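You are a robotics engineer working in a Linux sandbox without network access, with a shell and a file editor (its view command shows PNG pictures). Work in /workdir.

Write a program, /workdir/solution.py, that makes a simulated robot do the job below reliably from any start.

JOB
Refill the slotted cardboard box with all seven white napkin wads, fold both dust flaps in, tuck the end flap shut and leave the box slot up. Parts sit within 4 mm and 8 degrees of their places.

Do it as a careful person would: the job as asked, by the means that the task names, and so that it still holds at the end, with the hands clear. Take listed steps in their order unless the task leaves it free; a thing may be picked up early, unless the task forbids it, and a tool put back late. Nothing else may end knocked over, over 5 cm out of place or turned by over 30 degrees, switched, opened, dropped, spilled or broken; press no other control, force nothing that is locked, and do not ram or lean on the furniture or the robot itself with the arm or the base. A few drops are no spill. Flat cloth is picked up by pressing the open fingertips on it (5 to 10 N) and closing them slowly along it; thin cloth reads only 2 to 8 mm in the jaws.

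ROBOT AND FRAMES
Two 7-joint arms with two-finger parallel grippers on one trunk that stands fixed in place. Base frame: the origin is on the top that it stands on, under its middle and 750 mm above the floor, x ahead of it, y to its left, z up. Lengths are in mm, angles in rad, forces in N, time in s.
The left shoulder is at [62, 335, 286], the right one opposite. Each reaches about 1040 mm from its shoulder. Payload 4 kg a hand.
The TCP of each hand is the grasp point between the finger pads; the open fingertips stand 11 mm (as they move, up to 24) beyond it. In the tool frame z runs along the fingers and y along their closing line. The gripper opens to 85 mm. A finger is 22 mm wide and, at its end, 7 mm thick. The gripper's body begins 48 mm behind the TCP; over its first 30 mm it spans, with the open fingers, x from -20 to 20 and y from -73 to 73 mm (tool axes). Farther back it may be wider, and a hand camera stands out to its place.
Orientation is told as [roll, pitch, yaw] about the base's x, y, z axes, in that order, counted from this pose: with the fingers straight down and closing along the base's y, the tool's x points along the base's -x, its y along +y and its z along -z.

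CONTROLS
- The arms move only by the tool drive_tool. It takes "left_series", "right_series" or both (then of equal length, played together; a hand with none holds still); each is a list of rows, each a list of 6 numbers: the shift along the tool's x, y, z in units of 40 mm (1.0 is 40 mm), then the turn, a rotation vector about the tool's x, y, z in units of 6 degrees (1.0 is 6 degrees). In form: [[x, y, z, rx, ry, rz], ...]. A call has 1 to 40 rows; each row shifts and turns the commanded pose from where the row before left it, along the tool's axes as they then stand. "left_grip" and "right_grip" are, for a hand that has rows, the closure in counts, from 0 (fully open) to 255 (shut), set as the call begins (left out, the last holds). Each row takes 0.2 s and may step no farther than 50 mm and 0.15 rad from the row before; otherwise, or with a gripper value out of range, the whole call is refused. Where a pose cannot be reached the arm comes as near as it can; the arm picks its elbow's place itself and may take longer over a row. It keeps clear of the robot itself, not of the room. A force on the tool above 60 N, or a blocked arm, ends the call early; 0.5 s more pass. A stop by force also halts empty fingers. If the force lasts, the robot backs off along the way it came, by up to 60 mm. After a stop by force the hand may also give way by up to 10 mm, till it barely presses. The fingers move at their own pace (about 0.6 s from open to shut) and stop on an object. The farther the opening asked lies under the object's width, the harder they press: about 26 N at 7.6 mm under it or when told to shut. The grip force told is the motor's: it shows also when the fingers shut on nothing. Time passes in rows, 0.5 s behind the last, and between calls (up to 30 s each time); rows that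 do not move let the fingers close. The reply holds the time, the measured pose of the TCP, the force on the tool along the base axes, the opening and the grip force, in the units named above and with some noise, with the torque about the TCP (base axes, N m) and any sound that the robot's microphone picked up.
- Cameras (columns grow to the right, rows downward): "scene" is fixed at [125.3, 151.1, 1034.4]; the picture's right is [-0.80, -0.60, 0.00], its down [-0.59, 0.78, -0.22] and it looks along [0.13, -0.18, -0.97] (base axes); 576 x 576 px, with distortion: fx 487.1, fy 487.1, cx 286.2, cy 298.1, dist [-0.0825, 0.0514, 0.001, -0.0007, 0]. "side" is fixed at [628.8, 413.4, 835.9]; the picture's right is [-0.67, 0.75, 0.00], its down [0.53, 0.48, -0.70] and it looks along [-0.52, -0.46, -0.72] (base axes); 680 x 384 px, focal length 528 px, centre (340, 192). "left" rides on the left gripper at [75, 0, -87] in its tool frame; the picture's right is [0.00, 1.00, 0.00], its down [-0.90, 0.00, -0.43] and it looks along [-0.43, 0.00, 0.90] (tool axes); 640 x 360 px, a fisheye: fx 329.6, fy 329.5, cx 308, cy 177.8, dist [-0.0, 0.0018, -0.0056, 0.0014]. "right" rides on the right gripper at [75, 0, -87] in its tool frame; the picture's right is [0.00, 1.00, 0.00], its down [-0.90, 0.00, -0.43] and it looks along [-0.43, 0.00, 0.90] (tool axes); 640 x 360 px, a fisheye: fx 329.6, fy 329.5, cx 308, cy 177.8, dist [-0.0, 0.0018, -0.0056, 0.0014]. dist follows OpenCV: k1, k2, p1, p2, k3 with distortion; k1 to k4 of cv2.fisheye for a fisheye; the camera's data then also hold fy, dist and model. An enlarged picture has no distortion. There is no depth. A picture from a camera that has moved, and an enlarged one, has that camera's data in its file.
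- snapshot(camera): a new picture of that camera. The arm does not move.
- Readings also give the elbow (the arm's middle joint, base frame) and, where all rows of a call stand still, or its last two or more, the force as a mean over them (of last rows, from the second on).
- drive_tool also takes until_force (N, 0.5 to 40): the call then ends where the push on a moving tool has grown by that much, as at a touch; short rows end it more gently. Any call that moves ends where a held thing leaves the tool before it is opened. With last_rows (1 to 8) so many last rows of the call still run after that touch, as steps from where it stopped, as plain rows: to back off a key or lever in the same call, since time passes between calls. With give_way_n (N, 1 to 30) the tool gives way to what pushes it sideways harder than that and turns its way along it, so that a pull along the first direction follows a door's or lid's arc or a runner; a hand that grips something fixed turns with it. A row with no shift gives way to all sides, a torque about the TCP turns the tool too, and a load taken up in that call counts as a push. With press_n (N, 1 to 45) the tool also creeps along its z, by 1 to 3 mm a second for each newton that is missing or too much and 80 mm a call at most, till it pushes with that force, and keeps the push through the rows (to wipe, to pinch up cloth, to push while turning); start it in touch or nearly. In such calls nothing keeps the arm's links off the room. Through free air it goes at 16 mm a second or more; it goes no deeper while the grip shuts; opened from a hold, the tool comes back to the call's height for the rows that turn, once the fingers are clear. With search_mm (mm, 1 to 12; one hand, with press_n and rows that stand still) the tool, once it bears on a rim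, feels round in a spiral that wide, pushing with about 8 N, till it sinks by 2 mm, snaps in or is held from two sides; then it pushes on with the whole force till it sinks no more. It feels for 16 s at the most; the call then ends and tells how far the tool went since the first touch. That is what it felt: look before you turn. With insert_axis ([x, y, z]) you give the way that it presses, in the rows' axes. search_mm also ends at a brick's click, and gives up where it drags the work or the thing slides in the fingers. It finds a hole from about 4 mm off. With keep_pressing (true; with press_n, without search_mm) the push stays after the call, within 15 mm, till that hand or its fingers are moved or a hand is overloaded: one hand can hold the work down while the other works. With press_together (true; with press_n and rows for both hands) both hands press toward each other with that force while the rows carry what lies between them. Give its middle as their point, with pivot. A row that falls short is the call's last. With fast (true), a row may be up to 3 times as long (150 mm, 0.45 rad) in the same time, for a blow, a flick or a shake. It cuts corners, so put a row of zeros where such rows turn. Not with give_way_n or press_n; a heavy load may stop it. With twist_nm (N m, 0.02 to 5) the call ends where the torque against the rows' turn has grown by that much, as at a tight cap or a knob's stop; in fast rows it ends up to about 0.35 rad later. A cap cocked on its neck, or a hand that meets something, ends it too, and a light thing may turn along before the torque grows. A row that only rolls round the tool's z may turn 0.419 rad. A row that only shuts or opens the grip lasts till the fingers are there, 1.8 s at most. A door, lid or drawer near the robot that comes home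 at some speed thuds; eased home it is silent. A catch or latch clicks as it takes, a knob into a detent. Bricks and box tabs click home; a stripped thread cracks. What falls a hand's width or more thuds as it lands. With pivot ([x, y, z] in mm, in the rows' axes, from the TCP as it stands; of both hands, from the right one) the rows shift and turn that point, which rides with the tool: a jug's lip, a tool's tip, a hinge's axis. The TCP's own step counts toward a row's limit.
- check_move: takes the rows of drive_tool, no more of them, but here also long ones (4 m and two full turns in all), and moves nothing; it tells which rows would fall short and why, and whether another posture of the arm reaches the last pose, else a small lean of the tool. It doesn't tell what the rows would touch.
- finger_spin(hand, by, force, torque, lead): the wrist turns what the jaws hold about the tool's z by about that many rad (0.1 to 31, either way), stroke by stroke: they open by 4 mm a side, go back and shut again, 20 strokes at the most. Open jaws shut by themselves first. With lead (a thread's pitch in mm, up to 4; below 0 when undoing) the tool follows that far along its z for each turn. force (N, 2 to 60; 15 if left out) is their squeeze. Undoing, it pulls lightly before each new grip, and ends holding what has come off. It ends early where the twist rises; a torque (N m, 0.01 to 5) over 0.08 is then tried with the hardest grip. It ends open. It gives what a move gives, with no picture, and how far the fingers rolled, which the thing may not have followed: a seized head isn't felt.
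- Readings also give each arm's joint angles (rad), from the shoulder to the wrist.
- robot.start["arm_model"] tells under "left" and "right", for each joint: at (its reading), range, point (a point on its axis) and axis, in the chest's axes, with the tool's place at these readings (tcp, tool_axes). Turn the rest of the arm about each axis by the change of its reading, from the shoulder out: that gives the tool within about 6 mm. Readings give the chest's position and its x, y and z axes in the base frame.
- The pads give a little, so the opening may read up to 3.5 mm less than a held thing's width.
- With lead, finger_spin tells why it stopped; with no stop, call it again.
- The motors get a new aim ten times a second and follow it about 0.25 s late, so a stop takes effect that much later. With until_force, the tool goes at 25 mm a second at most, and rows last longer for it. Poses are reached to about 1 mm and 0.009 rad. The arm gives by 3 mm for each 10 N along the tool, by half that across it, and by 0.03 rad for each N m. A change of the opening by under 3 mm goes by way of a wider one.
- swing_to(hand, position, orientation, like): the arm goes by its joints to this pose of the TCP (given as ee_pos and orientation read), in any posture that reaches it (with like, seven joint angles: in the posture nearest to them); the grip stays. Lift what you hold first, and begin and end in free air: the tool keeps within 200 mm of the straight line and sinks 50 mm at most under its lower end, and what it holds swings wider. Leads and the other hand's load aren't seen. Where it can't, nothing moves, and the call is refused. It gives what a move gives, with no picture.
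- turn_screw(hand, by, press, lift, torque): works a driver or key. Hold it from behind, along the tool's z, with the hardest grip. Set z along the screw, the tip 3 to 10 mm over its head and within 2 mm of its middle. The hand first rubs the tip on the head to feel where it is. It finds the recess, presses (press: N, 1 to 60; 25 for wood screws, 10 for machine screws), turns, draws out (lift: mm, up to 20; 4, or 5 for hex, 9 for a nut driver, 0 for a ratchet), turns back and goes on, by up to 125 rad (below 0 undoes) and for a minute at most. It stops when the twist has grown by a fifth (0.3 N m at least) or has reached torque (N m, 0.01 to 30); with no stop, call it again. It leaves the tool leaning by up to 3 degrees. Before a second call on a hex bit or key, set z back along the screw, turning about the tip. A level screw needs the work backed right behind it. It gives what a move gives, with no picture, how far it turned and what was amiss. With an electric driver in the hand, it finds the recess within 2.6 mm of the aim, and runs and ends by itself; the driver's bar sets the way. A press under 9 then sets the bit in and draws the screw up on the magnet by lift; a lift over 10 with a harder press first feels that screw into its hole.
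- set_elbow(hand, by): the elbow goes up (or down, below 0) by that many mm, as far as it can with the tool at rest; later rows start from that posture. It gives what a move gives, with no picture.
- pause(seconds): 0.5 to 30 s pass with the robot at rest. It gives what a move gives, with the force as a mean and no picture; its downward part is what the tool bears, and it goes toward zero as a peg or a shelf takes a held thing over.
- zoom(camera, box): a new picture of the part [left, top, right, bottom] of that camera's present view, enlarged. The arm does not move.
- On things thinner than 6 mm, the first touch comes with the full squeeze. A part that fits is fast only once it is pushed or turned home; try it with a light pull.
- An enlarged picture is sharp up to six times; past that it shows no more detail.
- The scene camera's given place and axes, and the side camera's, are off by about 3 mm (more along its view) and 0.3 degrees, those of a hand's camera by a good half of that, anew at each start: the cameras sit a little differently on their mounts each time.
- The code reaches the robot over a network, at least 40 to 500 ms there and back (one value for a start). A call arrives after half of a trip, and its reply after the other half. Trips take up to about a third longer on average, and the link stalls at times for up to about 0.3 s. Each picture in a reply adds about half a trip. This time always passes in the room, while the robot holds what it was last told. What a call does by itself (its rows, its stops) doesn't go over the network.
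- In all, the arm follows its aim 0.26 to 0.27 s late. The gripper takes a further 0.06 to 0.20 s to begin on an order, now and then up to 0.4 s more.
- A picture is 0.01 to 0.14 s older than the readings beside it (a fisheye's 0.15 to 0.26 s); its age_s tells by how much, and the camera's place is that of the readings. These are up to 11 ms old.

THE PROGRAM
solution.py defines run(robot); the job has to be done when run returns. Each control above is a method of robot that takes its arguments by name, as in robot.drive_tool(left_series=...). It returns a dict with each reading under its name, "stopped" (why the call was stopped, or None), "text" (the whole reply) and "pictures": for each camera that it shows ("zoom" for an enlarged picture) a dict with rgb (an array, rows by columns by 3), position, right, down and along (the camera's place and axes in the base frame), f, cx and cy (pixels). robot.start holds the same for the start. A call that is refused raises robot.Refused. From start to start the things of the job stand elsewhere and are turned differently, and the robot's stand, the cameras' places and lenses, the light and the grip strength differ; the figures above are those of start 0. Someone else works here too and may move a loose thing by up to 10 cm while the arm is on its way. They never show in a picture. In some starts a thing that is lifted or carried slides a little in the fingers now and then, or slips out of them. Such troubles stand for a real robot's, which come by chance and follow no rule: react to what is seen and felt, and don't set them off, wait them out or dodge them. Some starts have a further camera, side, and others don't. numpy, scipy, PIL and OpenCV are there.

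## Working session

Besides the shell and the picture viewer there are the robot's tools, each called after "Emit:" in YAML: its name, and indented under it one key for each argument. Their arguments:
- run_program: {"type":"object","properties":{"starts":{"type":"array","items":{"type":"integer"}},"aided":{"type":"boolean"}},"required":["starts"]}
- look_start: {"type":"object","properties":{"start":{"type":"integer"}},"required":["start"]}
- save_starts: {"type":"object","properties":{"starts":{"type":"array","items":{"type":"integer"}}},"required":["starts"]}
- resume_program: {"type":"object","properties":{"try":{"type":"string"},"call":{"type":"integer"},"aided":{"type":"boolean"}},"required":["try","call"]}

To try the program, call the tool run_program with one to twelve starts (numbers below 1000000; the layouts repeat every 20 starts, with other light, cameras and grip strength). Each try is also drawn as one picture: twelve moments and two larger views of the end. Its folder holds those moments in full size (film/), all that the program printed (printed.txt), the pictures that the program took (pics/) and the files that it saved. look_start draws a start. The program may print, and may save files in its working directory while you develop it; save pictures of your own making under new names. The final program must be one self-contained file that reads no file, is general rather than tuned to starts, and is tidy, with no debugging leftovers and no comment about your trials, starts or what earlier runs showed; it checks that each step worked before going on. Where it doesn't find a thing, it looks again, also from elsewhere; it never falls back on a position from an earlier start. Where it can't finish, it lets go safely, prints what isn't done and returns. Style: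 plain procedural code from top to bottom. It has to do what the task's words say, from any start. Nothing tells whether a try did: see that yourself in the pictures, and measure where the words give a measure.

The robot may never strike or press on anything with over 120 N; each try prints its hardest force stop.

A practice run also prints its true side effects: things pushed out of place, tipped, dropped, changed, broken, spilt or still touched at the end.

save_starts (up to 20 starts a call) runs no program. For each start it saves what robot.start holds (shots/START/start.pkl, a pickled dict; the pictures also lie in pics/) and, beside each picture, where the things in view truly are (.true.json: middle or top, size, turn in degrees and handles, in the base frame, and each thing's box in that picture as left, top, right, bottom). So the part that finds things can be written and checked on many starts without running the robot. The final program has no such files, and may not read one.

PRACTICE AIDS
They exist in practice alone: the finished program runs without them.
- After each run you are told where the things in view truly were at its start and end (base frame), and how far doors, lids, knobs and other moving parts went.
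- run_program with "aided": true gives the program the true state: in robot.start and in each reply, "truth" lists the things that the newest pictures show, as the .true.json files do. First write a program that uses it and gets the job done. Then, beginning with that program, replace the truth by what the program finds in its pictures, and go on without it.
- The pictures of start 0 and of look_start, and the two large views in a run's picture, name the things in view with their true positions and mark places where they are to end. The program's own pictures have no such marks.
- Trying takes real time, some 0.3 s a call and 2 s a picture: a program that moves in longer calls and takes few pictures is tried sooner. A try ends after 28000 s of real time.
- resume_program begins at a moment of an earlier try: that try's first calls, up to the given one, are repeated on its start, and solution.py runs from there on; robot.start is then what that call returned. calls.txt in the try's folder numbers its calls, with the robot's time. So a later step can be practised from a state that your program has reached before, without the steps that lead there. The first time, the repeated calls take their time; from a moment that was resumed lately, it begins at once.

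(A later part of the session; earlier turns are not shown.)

View /workdir/v/scenes0.png

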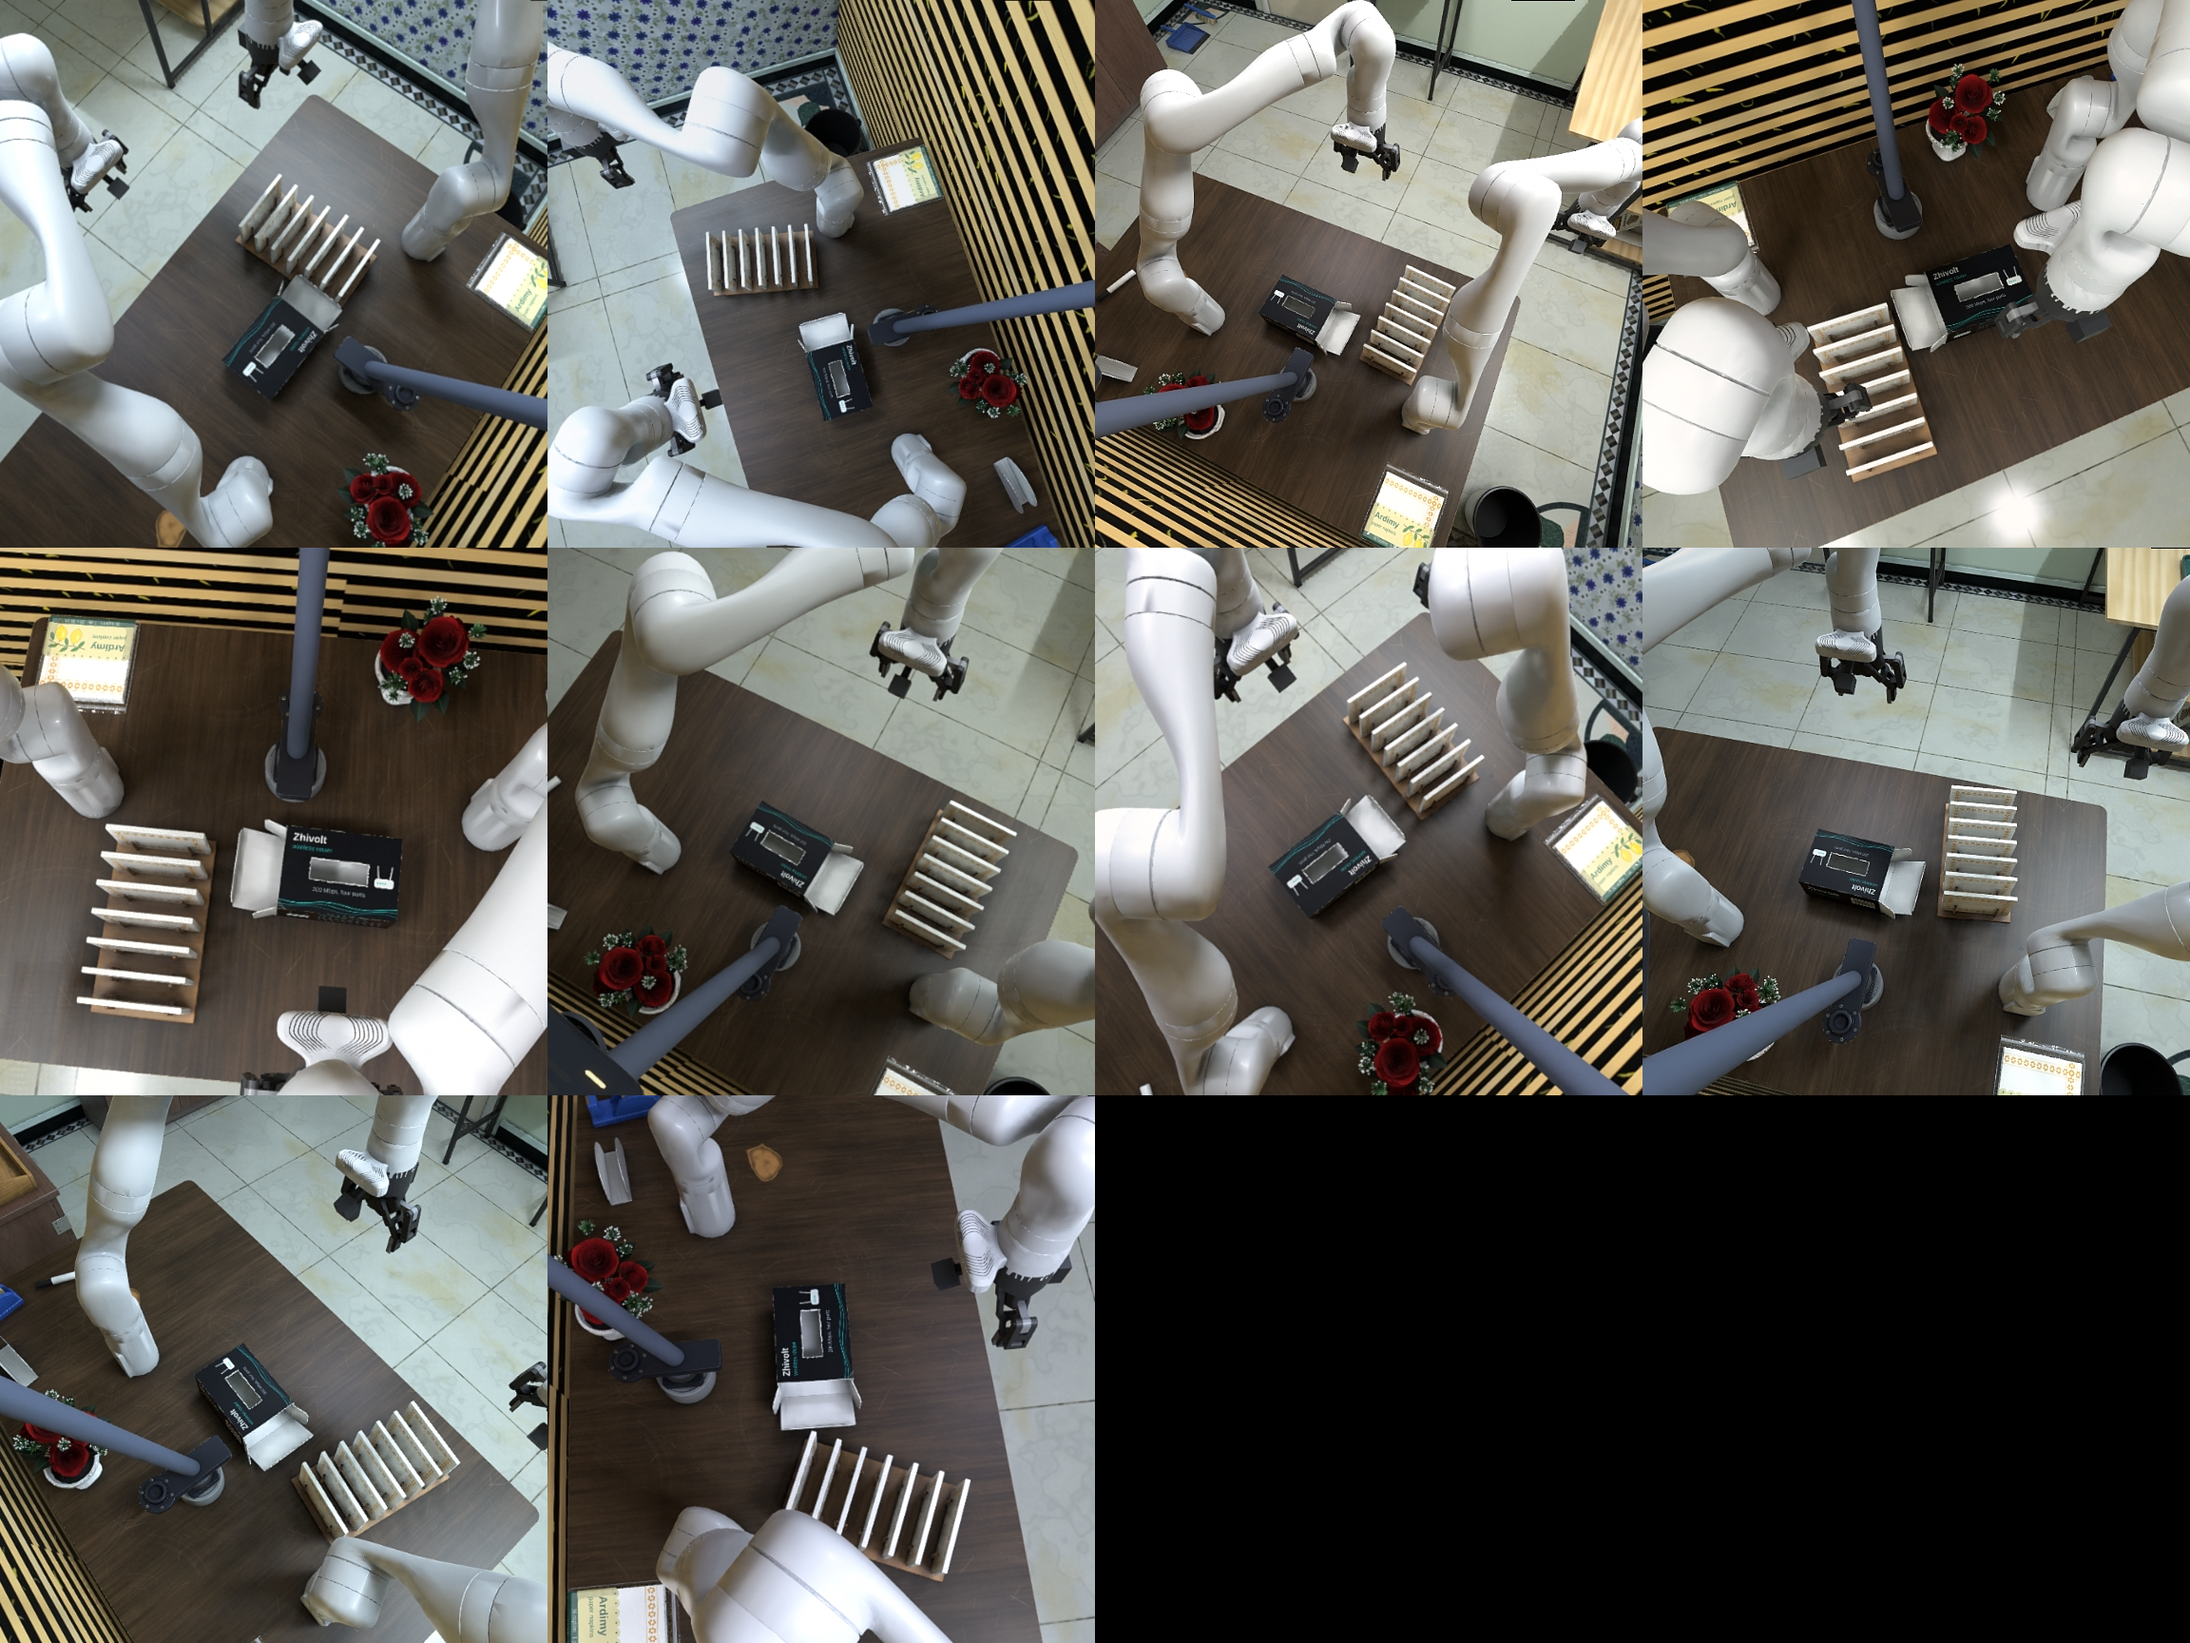

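View /workdir/v/scenes1.png

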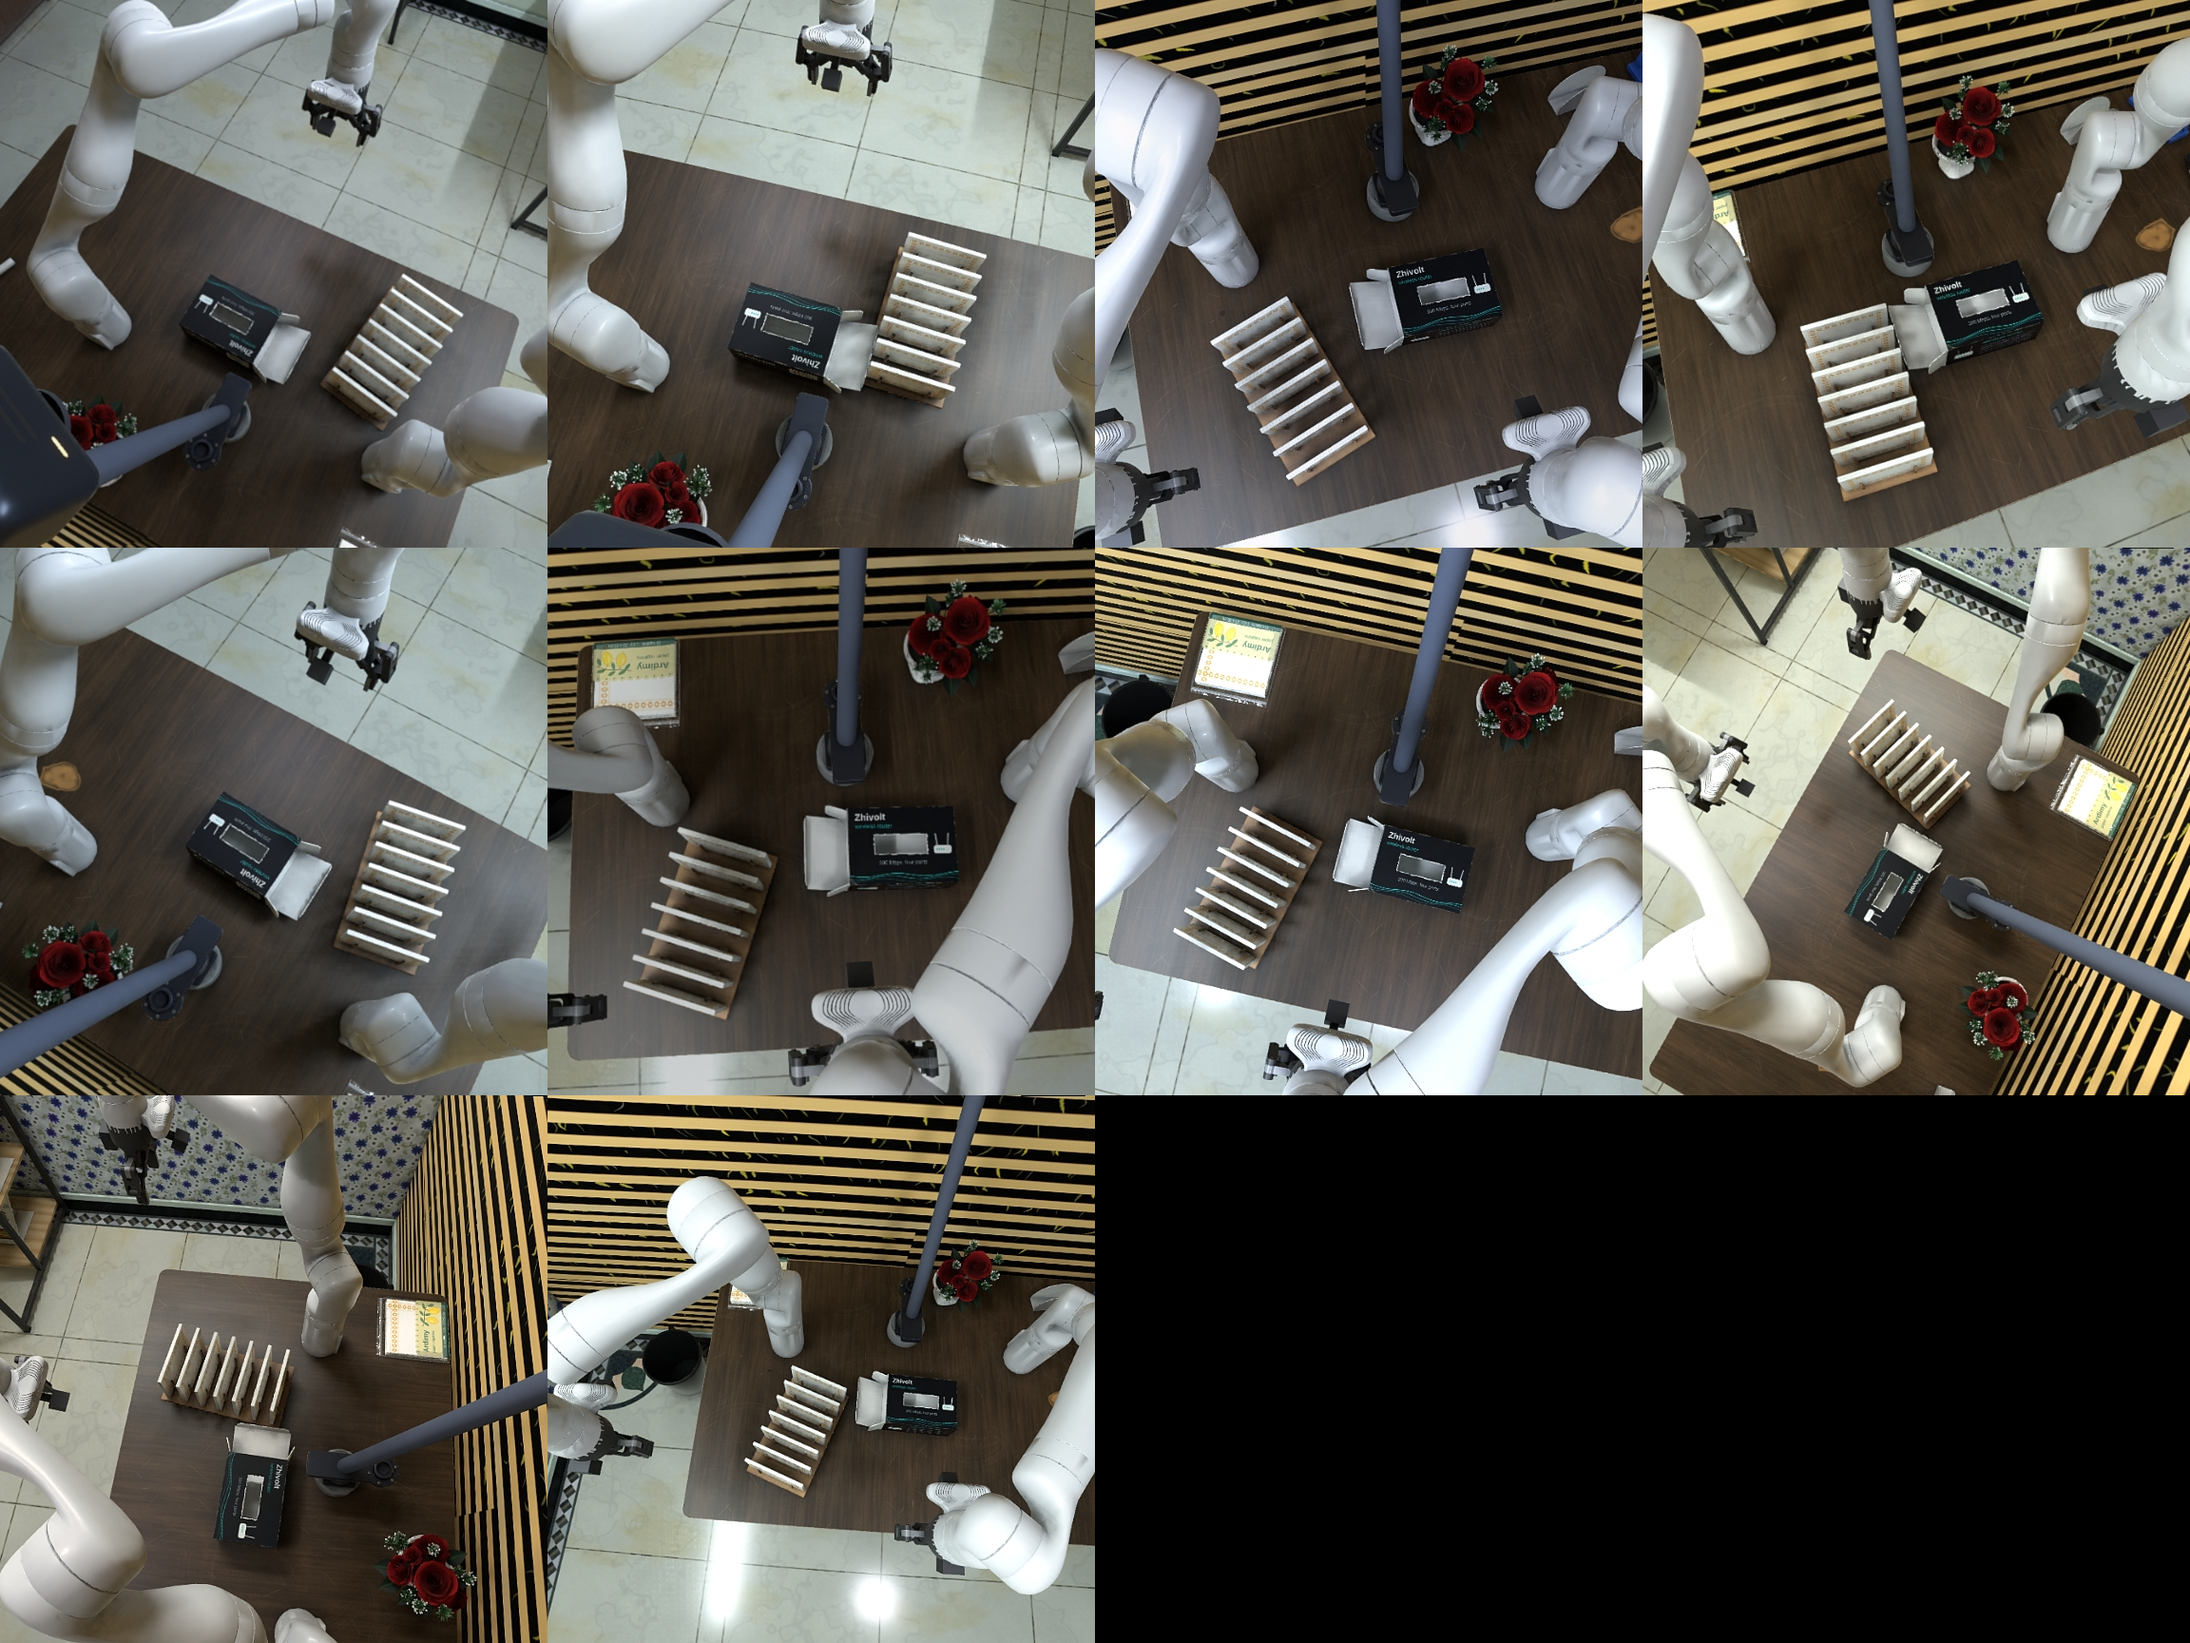

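```bash
cd /workdir; cat > lib.py <<'E'
import numpy as np, cv2
from scipy.spatial.transform import Rotation as Rot
R0 = np.diag([-1.0, 1.0, -1.0])
S = {}

def note(r):
    S['r'] = r
    for k in r:
        S[k] = r[k]
    if r.get('truth'):
        S['truth']=r['truth']
    return r

def pose(hand):
    return np.array(S[hand + '_ee_pos'], float), Rot.from_euler('xyz', S[hand + '_orientation']).as_matrix() @ R0

def rpy(R):
    return Rot.from_matrix(R @ R0).as_euler('xyz')

def frame(z, y):
    z = np.array(z, float); z /= np.linalg.norm(z)
    y = np.array(y, float); y -= z * (y @ z); y /= np.linalg.norm(y)
    return np.column_stack([np.cross(y, z), y, z])

def rows_to(p0, Ra, p1, Rb, step=40.0, turn=0.13, n=None):
    rv = Rot.from_matrix(Ra.T @ Rb).as_rotvec()
    n = n or max(1, int(np.ceil(max(np.linalg.norm(p1 - p0) / step, np.linalg.norm(rv) / turn))))
    rows = []
    for i in range(n):
        Ri = Ra @ Rot.from_rotvec(rv * i / n).as_matrix()
        rows.append([*(Ri.T @ (p1 - p0) / n / 40.0), *(rv / n / np.radians(6))])
    return [[float(v) for v in r] for r in rows]

def path_rows(hand, pts, step=40.0, turn=0.13):
    p, R = pose(hand)
    rows = []
    for q, Q in pts:
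        q = np.array(q, float); Q = R if Q is None else Q
        rows += rows_to(p, R, q, Q, step, turn)
        p, R = q, Q
    return rows

def go(robot, hand, pts, grip=None, step=40.0, turn=0.13, **kw):
    rows = path_rows(hand, pts, step, turn)
    while rows:
        a = {hand + '_series': rows[:40]}
        if grip is not None: a[hand + '_grip'] = int(grip)
        r = note(robot.drive_tool(**a, **kw))
        rows = rows[40:]
        if r['stopped']: break
    p, R = pose(hand)
    print(hand, 't=%.1f' % S['time_s'], p.round(1), 'err', (p - np.array(pts[-1][0])).round(1), 'rpy', np.round(S[hand + '_orientation'], 3), 'F', S[hand + '_ft_force'], 'gap', S[hand + '_finger_gap'], S[hand + '_grasp_force'], r['stopped'] or '')
    return r

def project(pic, P):
    P = np.atleast_2d(np.array(P, float)) - pic['position']
    x, y, z = P @ pic['right'], P @ pic['down'], P @ pic['along']
    if pic.get('model') == 'fisheye':
        r = np.hypot(x, y) + 1e-9; t = np.arctan2(r, z); k = pic['dist']
        td = t * (1 + k[0] * t**2 + k[1] * t**4 + k[2] * t**6 + k[3] * t**8)
        u, v = x * td / r, y * td / r
    else:
        u, v = x / z, y / z
        if pic.get('model') == 'radial':
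            k1, k2, p1, p2, k3 = pic['dist']; r2 = u * u + v * v
            g = 1 + k1 * r2 + k2 * r2**2 + k3 * r2**3
            u, v = u * g + 2 * p1 * u * v + p2 * (r2 + 2 * u * u), v * g + p1 * (r2 + 2 * v * v) + 2 * p2 * u * v
    return np.column_stack([pic['cx'] + pic['f'] * u, pic['cy'] + pic.get('fy', pic['f']) * v])

def zoom_at(robot, cam, P, half):
    pic = S['start_pics'][cam]
    u, v = project(pic, P)[0]
    return robot.zoom(camera=cam, box=[int(u - half), int(v - half), int(u + half), int(v + half)])
E
cat > mk.sh <<'E'
#!/bin/bash
cat lib.py "$@" > solution.py
E
chmod +x mk.sh
cat > e1.py <<'E'

def run(robot):
    note(robot.start); S['start_pics'] = robot.start['pictures']
    print(robot.start['truth'])
    zoom_at(robot,'scene',[180,40,40],90)
    zoom_at(robot,'scene',[180,-40,40],45)
    zoom_at(robot,'side',[180,0,40],70)
    zoom_at(robot,'side',[380,-260,40],70)
    r=go(robot,'right',[([330,-250,330],frame([0,0,-1],[0,1,0]))])
    print(r['text']); print(r.keys(), r['pictures'].keys())
    r=go(robot,'left',[([460,180,380],frame([0,0,-1],[0,1,0])),([250,180,330],None)])
    # look into mouth
    r=go(robot,'right',[([200,-110,220],frame([0,0.2,-1],[-1,0,0]))])
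    note(robot.snapshot(camera='right'))
    r=go(robot,'right',[([180,-110,190],frame([0,0.8,-1],[1,0,0]))])
    note(robot.snapshot(camera='right'))
    r=go(robot,'left',[([250,80,180],frame([0,0,-1],[0,1,0]))])
    note(robot.snapshot(camera='left'))
    print(r['text'])
E
./mk.sh e1.py
```

```text
(no output)
```

Emit:
run_program:
  starts: [1]
  aided: true

```text
start 1: the program ran to its end; ended at 20 s after 12 calls; force stops 0; side effects: none; picture: runs/002_start1/film.png
truly, at the start (base frame, mm): slotted cardboard box middle [180.0, 80.0, 41.0], turned 88.0 degrees; white napkin wad middle [402.0, -305.0, 61.0], turned 77.0 degrees; white napkin wad middle [361.0, -296.0, 61.0], turned 77.0 degrees; white napkin wad middle [320.0, -286.0, 61.0], turned 77.0 degrees; white napkin wad middle [279.0, -277.0, 61.0], turned 77.0 degrees; white napkin wad middle [238.0, -267.0, 61.0], turned 77.0 degrees; white napkin wad middle [197.0, -257.0, 61.0], turned 77.0 degrees; white napkin wad middle [156.0, -248.0, 61.0], turned 77.0 degrees; front dust flap middle [243.0, -28.0, 39.0], turned to 111.0 degrees (shut 0.0, open 120.0); wooden peg rack middle [279.0, -277.0, 28.0], turned 77.0 degrees; tuck tab middle [174.0, -79.0, 46.0], turned to 45.0 degrees (shut 0.0, open 80.0)
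truly, at the end (base frame, mm): slotted cardboard box middle [180.0, 80.0, 41.0], turned 88.0 degrees; white napkin wad middle [402.0, -305.0, 61.0], turned 77.0 degrees; white napkin wad middle [361.0, -296.0, 61.0], turned 77.0 degrees; white napkin wad middle [320.0, -286.0, 61.0], turned 77.0 degrees; white napkin wad middle [279.0, -277.0, 61.0], turned 77.0 degrees; white napkin wad middle [238.0, -267.0, 61.0], turned 77.0 degrees; white napkin wad middle [197.0, -257.0, 61.0], turned 77.0 degrees; white napkin wad middle [156.0, -248.0, 61.0], turned 77.0 degrees; tuck tab middle [174.0, -79.0, 46.0], turned to 45.0 degrees (shut 0.0, open 80.0); front dust flap middle [243.0, -28.0, 39.0], turned to 111.0 degrees (shut 0.0, open 120.0); box end flap middle [175.0, -44.0, 20.0], turned to 61.4 degrees (shut 0.0, open 90.0); rear dust flap middle [109.0, -23.0, 39.0], turned to 111.1 degrees (shut 0.0, open 120.0); wooden peg rack middle [279.0, -277.0, 28.0], turned 77.0 degrees; artificial rose bunch middle [-156.0, 195.0, 129.0], turned 90.0 degrees
truly, parts that move: front dust flap turns from 0 (shut) to 120 (open) degrees: 111 at the start, 111 to 111 on the way, 111 at the end; tuck tab turns from 0 (shut) to 80 (open) degrees: 45 at the start, 45 to 45 on the way, 45 at the end; box end flap turns from 0 (shut) to 90 (open) degrees: 61.4 at the start, 61.4 to 61.4 on the way, 61.4 at the end; rear dust flap turns from 0 (shut) to 120 (open) degrees: 111.1 at the start, 111.1 to 111.1 on the way, 111.1 at the end
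49.2  332. ] err [-3.6  0.8  2. ] rpy [-0.002 -0.002  0.   ] F [0.0, -0.2, -0.1] gap 85.1 0.1 
time_s: 5.3
left_ee_pos: [459.7, -7.6, 381.1]
left_orientation: [0.0, 0.0, 0.0]
left_ft_force: [0.7, 0.1, 0.0]
left_torque: [0.0, -0.01, 0.0]
left_finger_gap: 85.1
left_grasp_force: 0.0
left_joint angles: [0.613, 0.536, -0.183, 0.909, 0.094, 1.703, 2.384]
left_elbow: [238.5, 209.5, 645.5]
right_ee_pos: [326.4, -249.2, 332.0]
right_orientation: [-0.002, -0.002, 0.0]
right_ft_force: [0.0, -0.2, -0.1]
right_torque: [-0.01, 0.02, -0.06]
right_finger_gap: 85.1
right_grasp_force: 0.1
right_joint angles: [1.648, 0.602, 2.143, 1.873, -0.497, 1.614, -2.581]
right_elbow: [55.4, -88.0, 627.9]
right joints allow a turn about the tool's z of: [1.047, -6.283]
chest position: [0.1, 0.1, 285.5]
chest axes: [[1.0, 0.0, 0.0], [0.0, 1.0, 0.0], [0.0, 0.0, 1.0]]
dict_keys(['stopped', 'text', 'time_s', 'left_ee_pos', 'left_orientation', 'left_ft_force', 'left_torque', 'left_finger_gap', 'left_grasp_force', 'left_joint angles', 'left_elbow', 'right_ee_pos', 'right_orientation', 'right_ft_force', 'right_torque', 'right_finger_gap', 'right_grasp_force', 'right_joint angles', 'right_elbow', "right joints allow a turn about the tool's z of", 'chest position', 'chest axes', 'truth', 'pictures']) dict_keys([])
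left t=8.5 [248.4 181.2 327.5] err [-1.6  1.2 -2.5] rpy [ 0.    -0.002  0.   ] F [0.1, 0.7, 0.4] gap 85.1 0.2 
right t=11.8 [ 202.9 -111.3  218.3] err [ 2.9 -1.3 -1.7] rpy [ 0.002 -0.194  1.571] F [-0.2, 0.6, -0.8] gap 85.1 0.1 
right t=16.8 [ 186.6 -109.1  198.1] err [6.6 0.9 8.1] rpy [ 0.384  0.494 -0.536] F [-0.4, 0.3, -0.3] gap 85.1 0.1 
left t=19.2 [250.6  80.1 179.7] err [ 0.6  0.1 -0.3] rpy [0. 0. 0.] F [-0.2, -0.3, 1.0] gap 85.1 0.0 
time_s: 19.2
left_ee_pos: [250.6, 80.1, 179.7]
left_orientation: [0.0, 0.0, 0.0]
left_ft_force: [-0.2, -0.3, 1.0]
left_torque: [-0.03, -0.02, 0.01]
left_finger_gap: 85.1
left_grasp_force: 0.0
left_joint angles: [0.522, 0.225, -0.464, 2.096, 0.133, 0.85, 2.077]
left_elbow: [137.9, 292.3, 697.1]
right_ee_pos: [186.7, -109.3, 198.1]
right_orientation: [0.386, 0.496, -0.534]
right_ft_force: [-0.5, -0.1, -0.3]
right_torque: [-0.01, -0.01, 0.01]
right_finger_gap: 85.1
right_grasp_force: 0.0
right_joint angles: [1.564, 0.632, 1.951, 2.531, -0.904, 1.595, -2.824]
right_elbow: [75.6, -76.3, 618.8]
left joints allow a turn about the tool's z of: [2.269, -5.411]
chest position: [0.1, 0.1, 285.5]
chest axes: [[1.0, 0.0, 0.0], [0.0, 1.0, 0.0], [0.0, 0.0, 1.0]]
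```

```bash
cd /workdir; ls -R runs/002_start1; cat runs/002_start1/calls.txt; cat > mont.py <<'E'
import sys
from PIL import Image, ImageDraw
out=sys.argv[1]; cols=int(sys.argv[2]); w=int(sys.argv[3]); fs=sys.argv[4:]
ims=[Image.open(f).convert('RGB') for f in fs]
ims=[i.resize((w,int(i.height*w/i.width)),Image.LANCZOS) for i in ims]
rows=[ims[i:i+cols] for i in range(0,len(ims),cols)]
hs=[max(i.height for i in r) for r in rows]
M=Image.new('RGB',(w*cols,sum(hs)))
y=0;k=0
for r,h in zip(rows,hs):
    for j,i in enumerate(r):
        ImageDraw.Draw(i).text((3,3),fs[k].split('/')[-1],fill=(255,255,0)); k+=1
        M.paste(i,(j*w,y))
    y+=h
M.save(out)
E
python3 mont.py v/a.png 2 700 runs/002_start1/pics/*zoom*.png
```

```text
runs/002_start1:
calls.txt
film
film.png
pics
printed.txt
solution.py

runs/002_start1/film:
00_0s.png
01_0s.png
02_5s.png
03_5s.png
04_5s.png
05_12s.png
06_12s.png
07_17s.png
08_17s.png
09_17s.png
10_20s.png
11_20s.png

runs/002_start1/pics:
000_left.json
000_left.png
000_right.json
000_right.png
000_scene.json
000_scene.png
000_side.json
000_side.png
001_zoom.json
001_zoom.png
002_zoom.json
002_zoom.png
003_zoom.json
003_zoom.png
004_zoom.json
004_zoom.png
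010_right.json
010_right.png
012_right.json
012_right.png
015_left.json
015_left.png
1 0.2 s zoom
2 0.5 s zoom
3 1.1 s zoom
4 1.5 s zoom
5 5.3 s drive_tool
6 8.5 s drive_tool
7 11.8 s drive_tool
8 12.1 s snapshot
9 16.8 s drive_tool
10 17.1 s snapshot
11 19.2 s drive_tool
12 19.4 s snapshot
```

View /workdir/v/a.png

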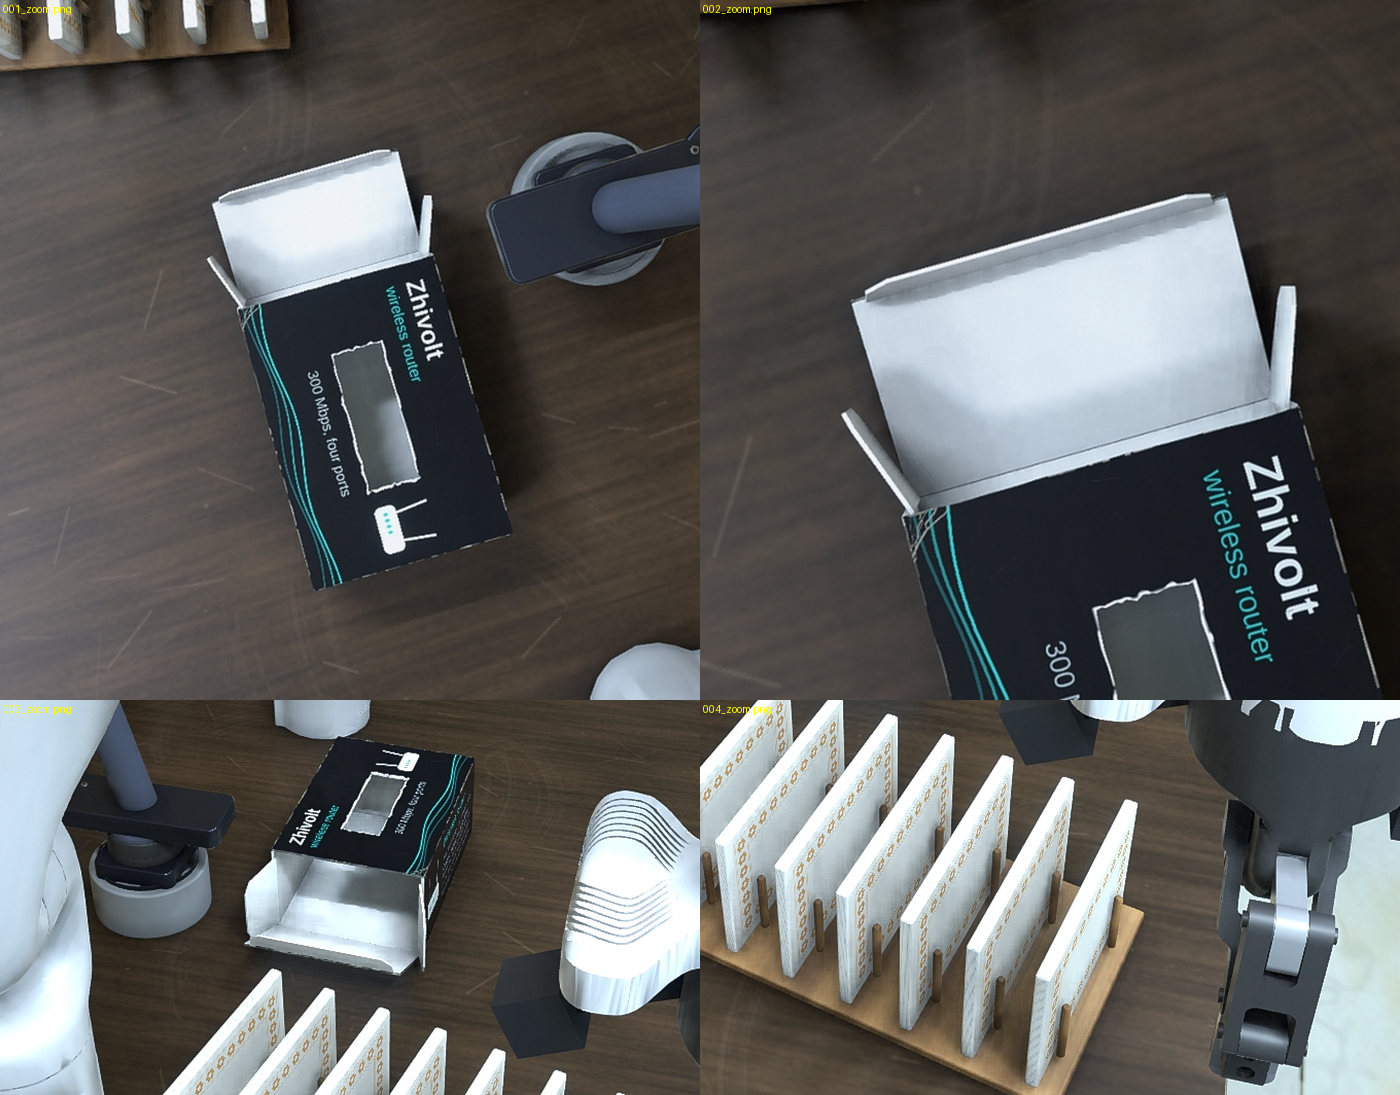

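```bash
cd /workdir; python3 mont.py v/a.png 2 900 runs/002_start1/pics/01*.png runs/002_start1/film/11_20s.png; cat runs/002_start1/pics/001_zoom.json; python3 -c "
from PIL import Image
import glob
for f in glob.glob('runs/002_start1/*/*.png')+['runs/002_start1/film.png']: print(f,Image.open(f).size)"; head -c 3000 runs/002_start1/printed.txt
```

```text
{"position": [185.0, -63.8, 1115.1], "right": [-0.9519, 0.3064, 0.0], "down": [0.3048, 0.9469, -0.1022], "along": [-0.0313, -0.0973, -0.9948], "f": 1334.0, "cx": 243.1, "cy": 25.7, "age_s": 0.075}runs/002_start1/film/04_5s.png (640, 400)
runs/002_start1/film/03_5s.png (640, 400)
runs/002_start1/film/01_0s.png (640, 400)
runs/002_start1/film/06_12s.png (640, 400)
runs/002_start1/film/11_20s.png (640, 400)
runs/002_start1/film/02_5s.png (640, 400)
runs/002_start1/film/10_20s.png (640, 400)
runs/002_start1/film/07_17s.png (640, 400)
runs/002_start1/film/09_17s.png (640, 400)
runs/002_start1/film/00_0s.png (640, 400)
runs/002_start1/film/08_17s.png (640, 400)
runs/002_start1/film/05_12s.png (640, 400)
runs/002_start1/pics/012_right.png (640, 360)
runs/002_start1/pics/004_zoom.png (680, 384)
runs/002_start1/pics/000_scene.png (576, 576)
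runs/002_start1/pics/000_left.png (640, 360)
runs/002_start1/pics/015_left.png (640, 360)
runs/002_start1/pics/000_right.png (640, 360)
runs/002_start1/pics/001_zoom.png (576, 576)
runs/002_start1/pics/003_zoom.png (680, 384)
runs/002_start1/pics/002_zoom.png (576, 576)
runs/002_start1/pics/010_right.png (640, 360)
runs/002_start1/pics/000_side.png (680, 384)
runs/002_start1/film.png (1280, 1000)
[{'name': 'slotted cardboard box', 'centre': [180.0, 80.0, 41.0], 'size': [178.0, 128.0, 82.0], 'yaw': 88.0, 'tilt': 0, 'foot_top_z': [0.0, 82.0]}, {'name': 'white napkin wad', 'centre': [402.0, -305.0, 61.0], 'size': [148.0, 106.0, 8.0], 'yaw': 77.0, 'tilt': 90, 'foot_top_z': [8.0, 114.0]}, {'name': 'white napkin wad', 'centre': [361.0, -296.0, 61.0], 'size': [148.0, 106.0, 8.0], 'yaw': 77.0, 'tilt': 90, 'foot_top_z': [8.0, 114.0]}, {'name': 'white napkin wad', 'centre': [320.0, -286.0, 61.0], 'size': [148.0, 106.0, 8.0], 'yaw': 77.0, 'tilt': 90, 'foot_top_z': [8.0, 114.0]}, {'name': 'white napkin wad', 'centre': [279.0, -277.0, 61.0], 'size': [148.0, 106.0, 8.0], 'yaw': 77.0, 'tilt': 90, 'foot_top_z': [8.0, 114.0]}, {'name': 'white napkin wad', 'centre': [238.0, -267.0, 61.0], 'size': [148.0, 106.0, 8.0], 'yaw': 77.0, 'tilt': 90, 'foot_top_z': [8.0, 114.0]}, {'name': 'white napkin wad', 'centre': [197.0, -257.0, 61.0], 'size': [148.0, 106.0, 8.0], 'yaw': 77.0, 'tilt': 90, 'foot_top_z': [8.0, 114.0]}, {'name': 'white napkin wad', 'centre': [156.0, -248.0, 61.0], 'size': [148.0, 106.0, 8.0], 'yaw': 77.0, 'tilt': 90, 'foot_top_z': [8.0, 114.0]}, {'name': 'front dust flap', 'centre': [243.0, -28.0, 39.0], 'handles': [[249.0, -43.0, 41.0]], 'moves': 'turns', 'axis': [0.0, 0.0, 1.0], 'pivot': [238.0, -10.0, 41.0], 'now': 111.0, 'shut_open': [0.0, 120.0]}, {'name': 'wooden peg rack',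 'centre': [279.0, -277.0, 28.0], 'size': [162.0, 290.0, 56.0], 'yaw': 77.0, 'tilt': 0, 'foot_top_z': [0.0, 56.0]}, {'name': 'tuck tab', 'centre': [174.0, -79.0, 46.0], 'moves': 'turns', 'axis': [1.0, -0.04, 0.0], 'pivot': [174.0, -76.0, 39.0], 'now': 45.0, 'shut_open': [0.0, 80.0]}]
right t=5.3 [ 326.4 -249.2  332. ] err [-3.6  0.8  2. ] rpy [-0.002 -0.002  0.   ] F [0.0, -0.2, -0.1] gap 85.1 0.1 
time_s: 5.3
left_ee_pos: [459.7, -7.6, 381.1]
left_orientation: [0.0, 0.0, 0.0]
left_ft_force: [0.7, 0.1, 0.0]
left_torque: [0.0, -0.01, 0.0]
left_finger_gap: 85.1
left_grasp_force: 0.0
left_joint angles: [0.613, 0.536, -0.183, 0.909, 0.094, 1.703, 2.384]
left_elbow: [238.5, 209.5, 645.5]
right_ee_pos: [326.4, -249.2, 332.0]
right_orientation: [-0.002, -0.002, 0.0]
right_ft_force: [0.0, -0.2, -0.1]
right_torque: [-0.01, 0.02, -0.06]
right_finger_gap: 85.1
right_grasp_force: 0.1
right_joint angles: [1.648, 0.602, 2.143, 1.873, -0.497, 1.614, -2.581]
right_elbow: [55.4, -88.0, 627.9]
right joints allow a turn about the tool's z of: [1.047, -6.283]
chest position: [0.1, 0.1, 285.5]
chest axes: [[1.0, 0.0, 0.0], [0.0, 1.0, 0.0], [0.0, 0.0, 1.0]]
dict_keys(['stopped', 'text', 'time_s', 'left_ee_pos', 'left_orientation', 'left_ft_force', 'left_torque', 'left_finger_gap', 'left_grasp_force', 'left_joint angles', 'left_elbow', 'right_ee_pos', 'right_orientation', 'right_ft_force', 'right_torque', 'right_finger_gap', 'right_grasp_force', 'right_joint angles', 'right_elbow', "right joints allow a turn about the tool's z of", 'chest position', 'chest axes', 'truth', 'pictures']) dict_keys(
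```

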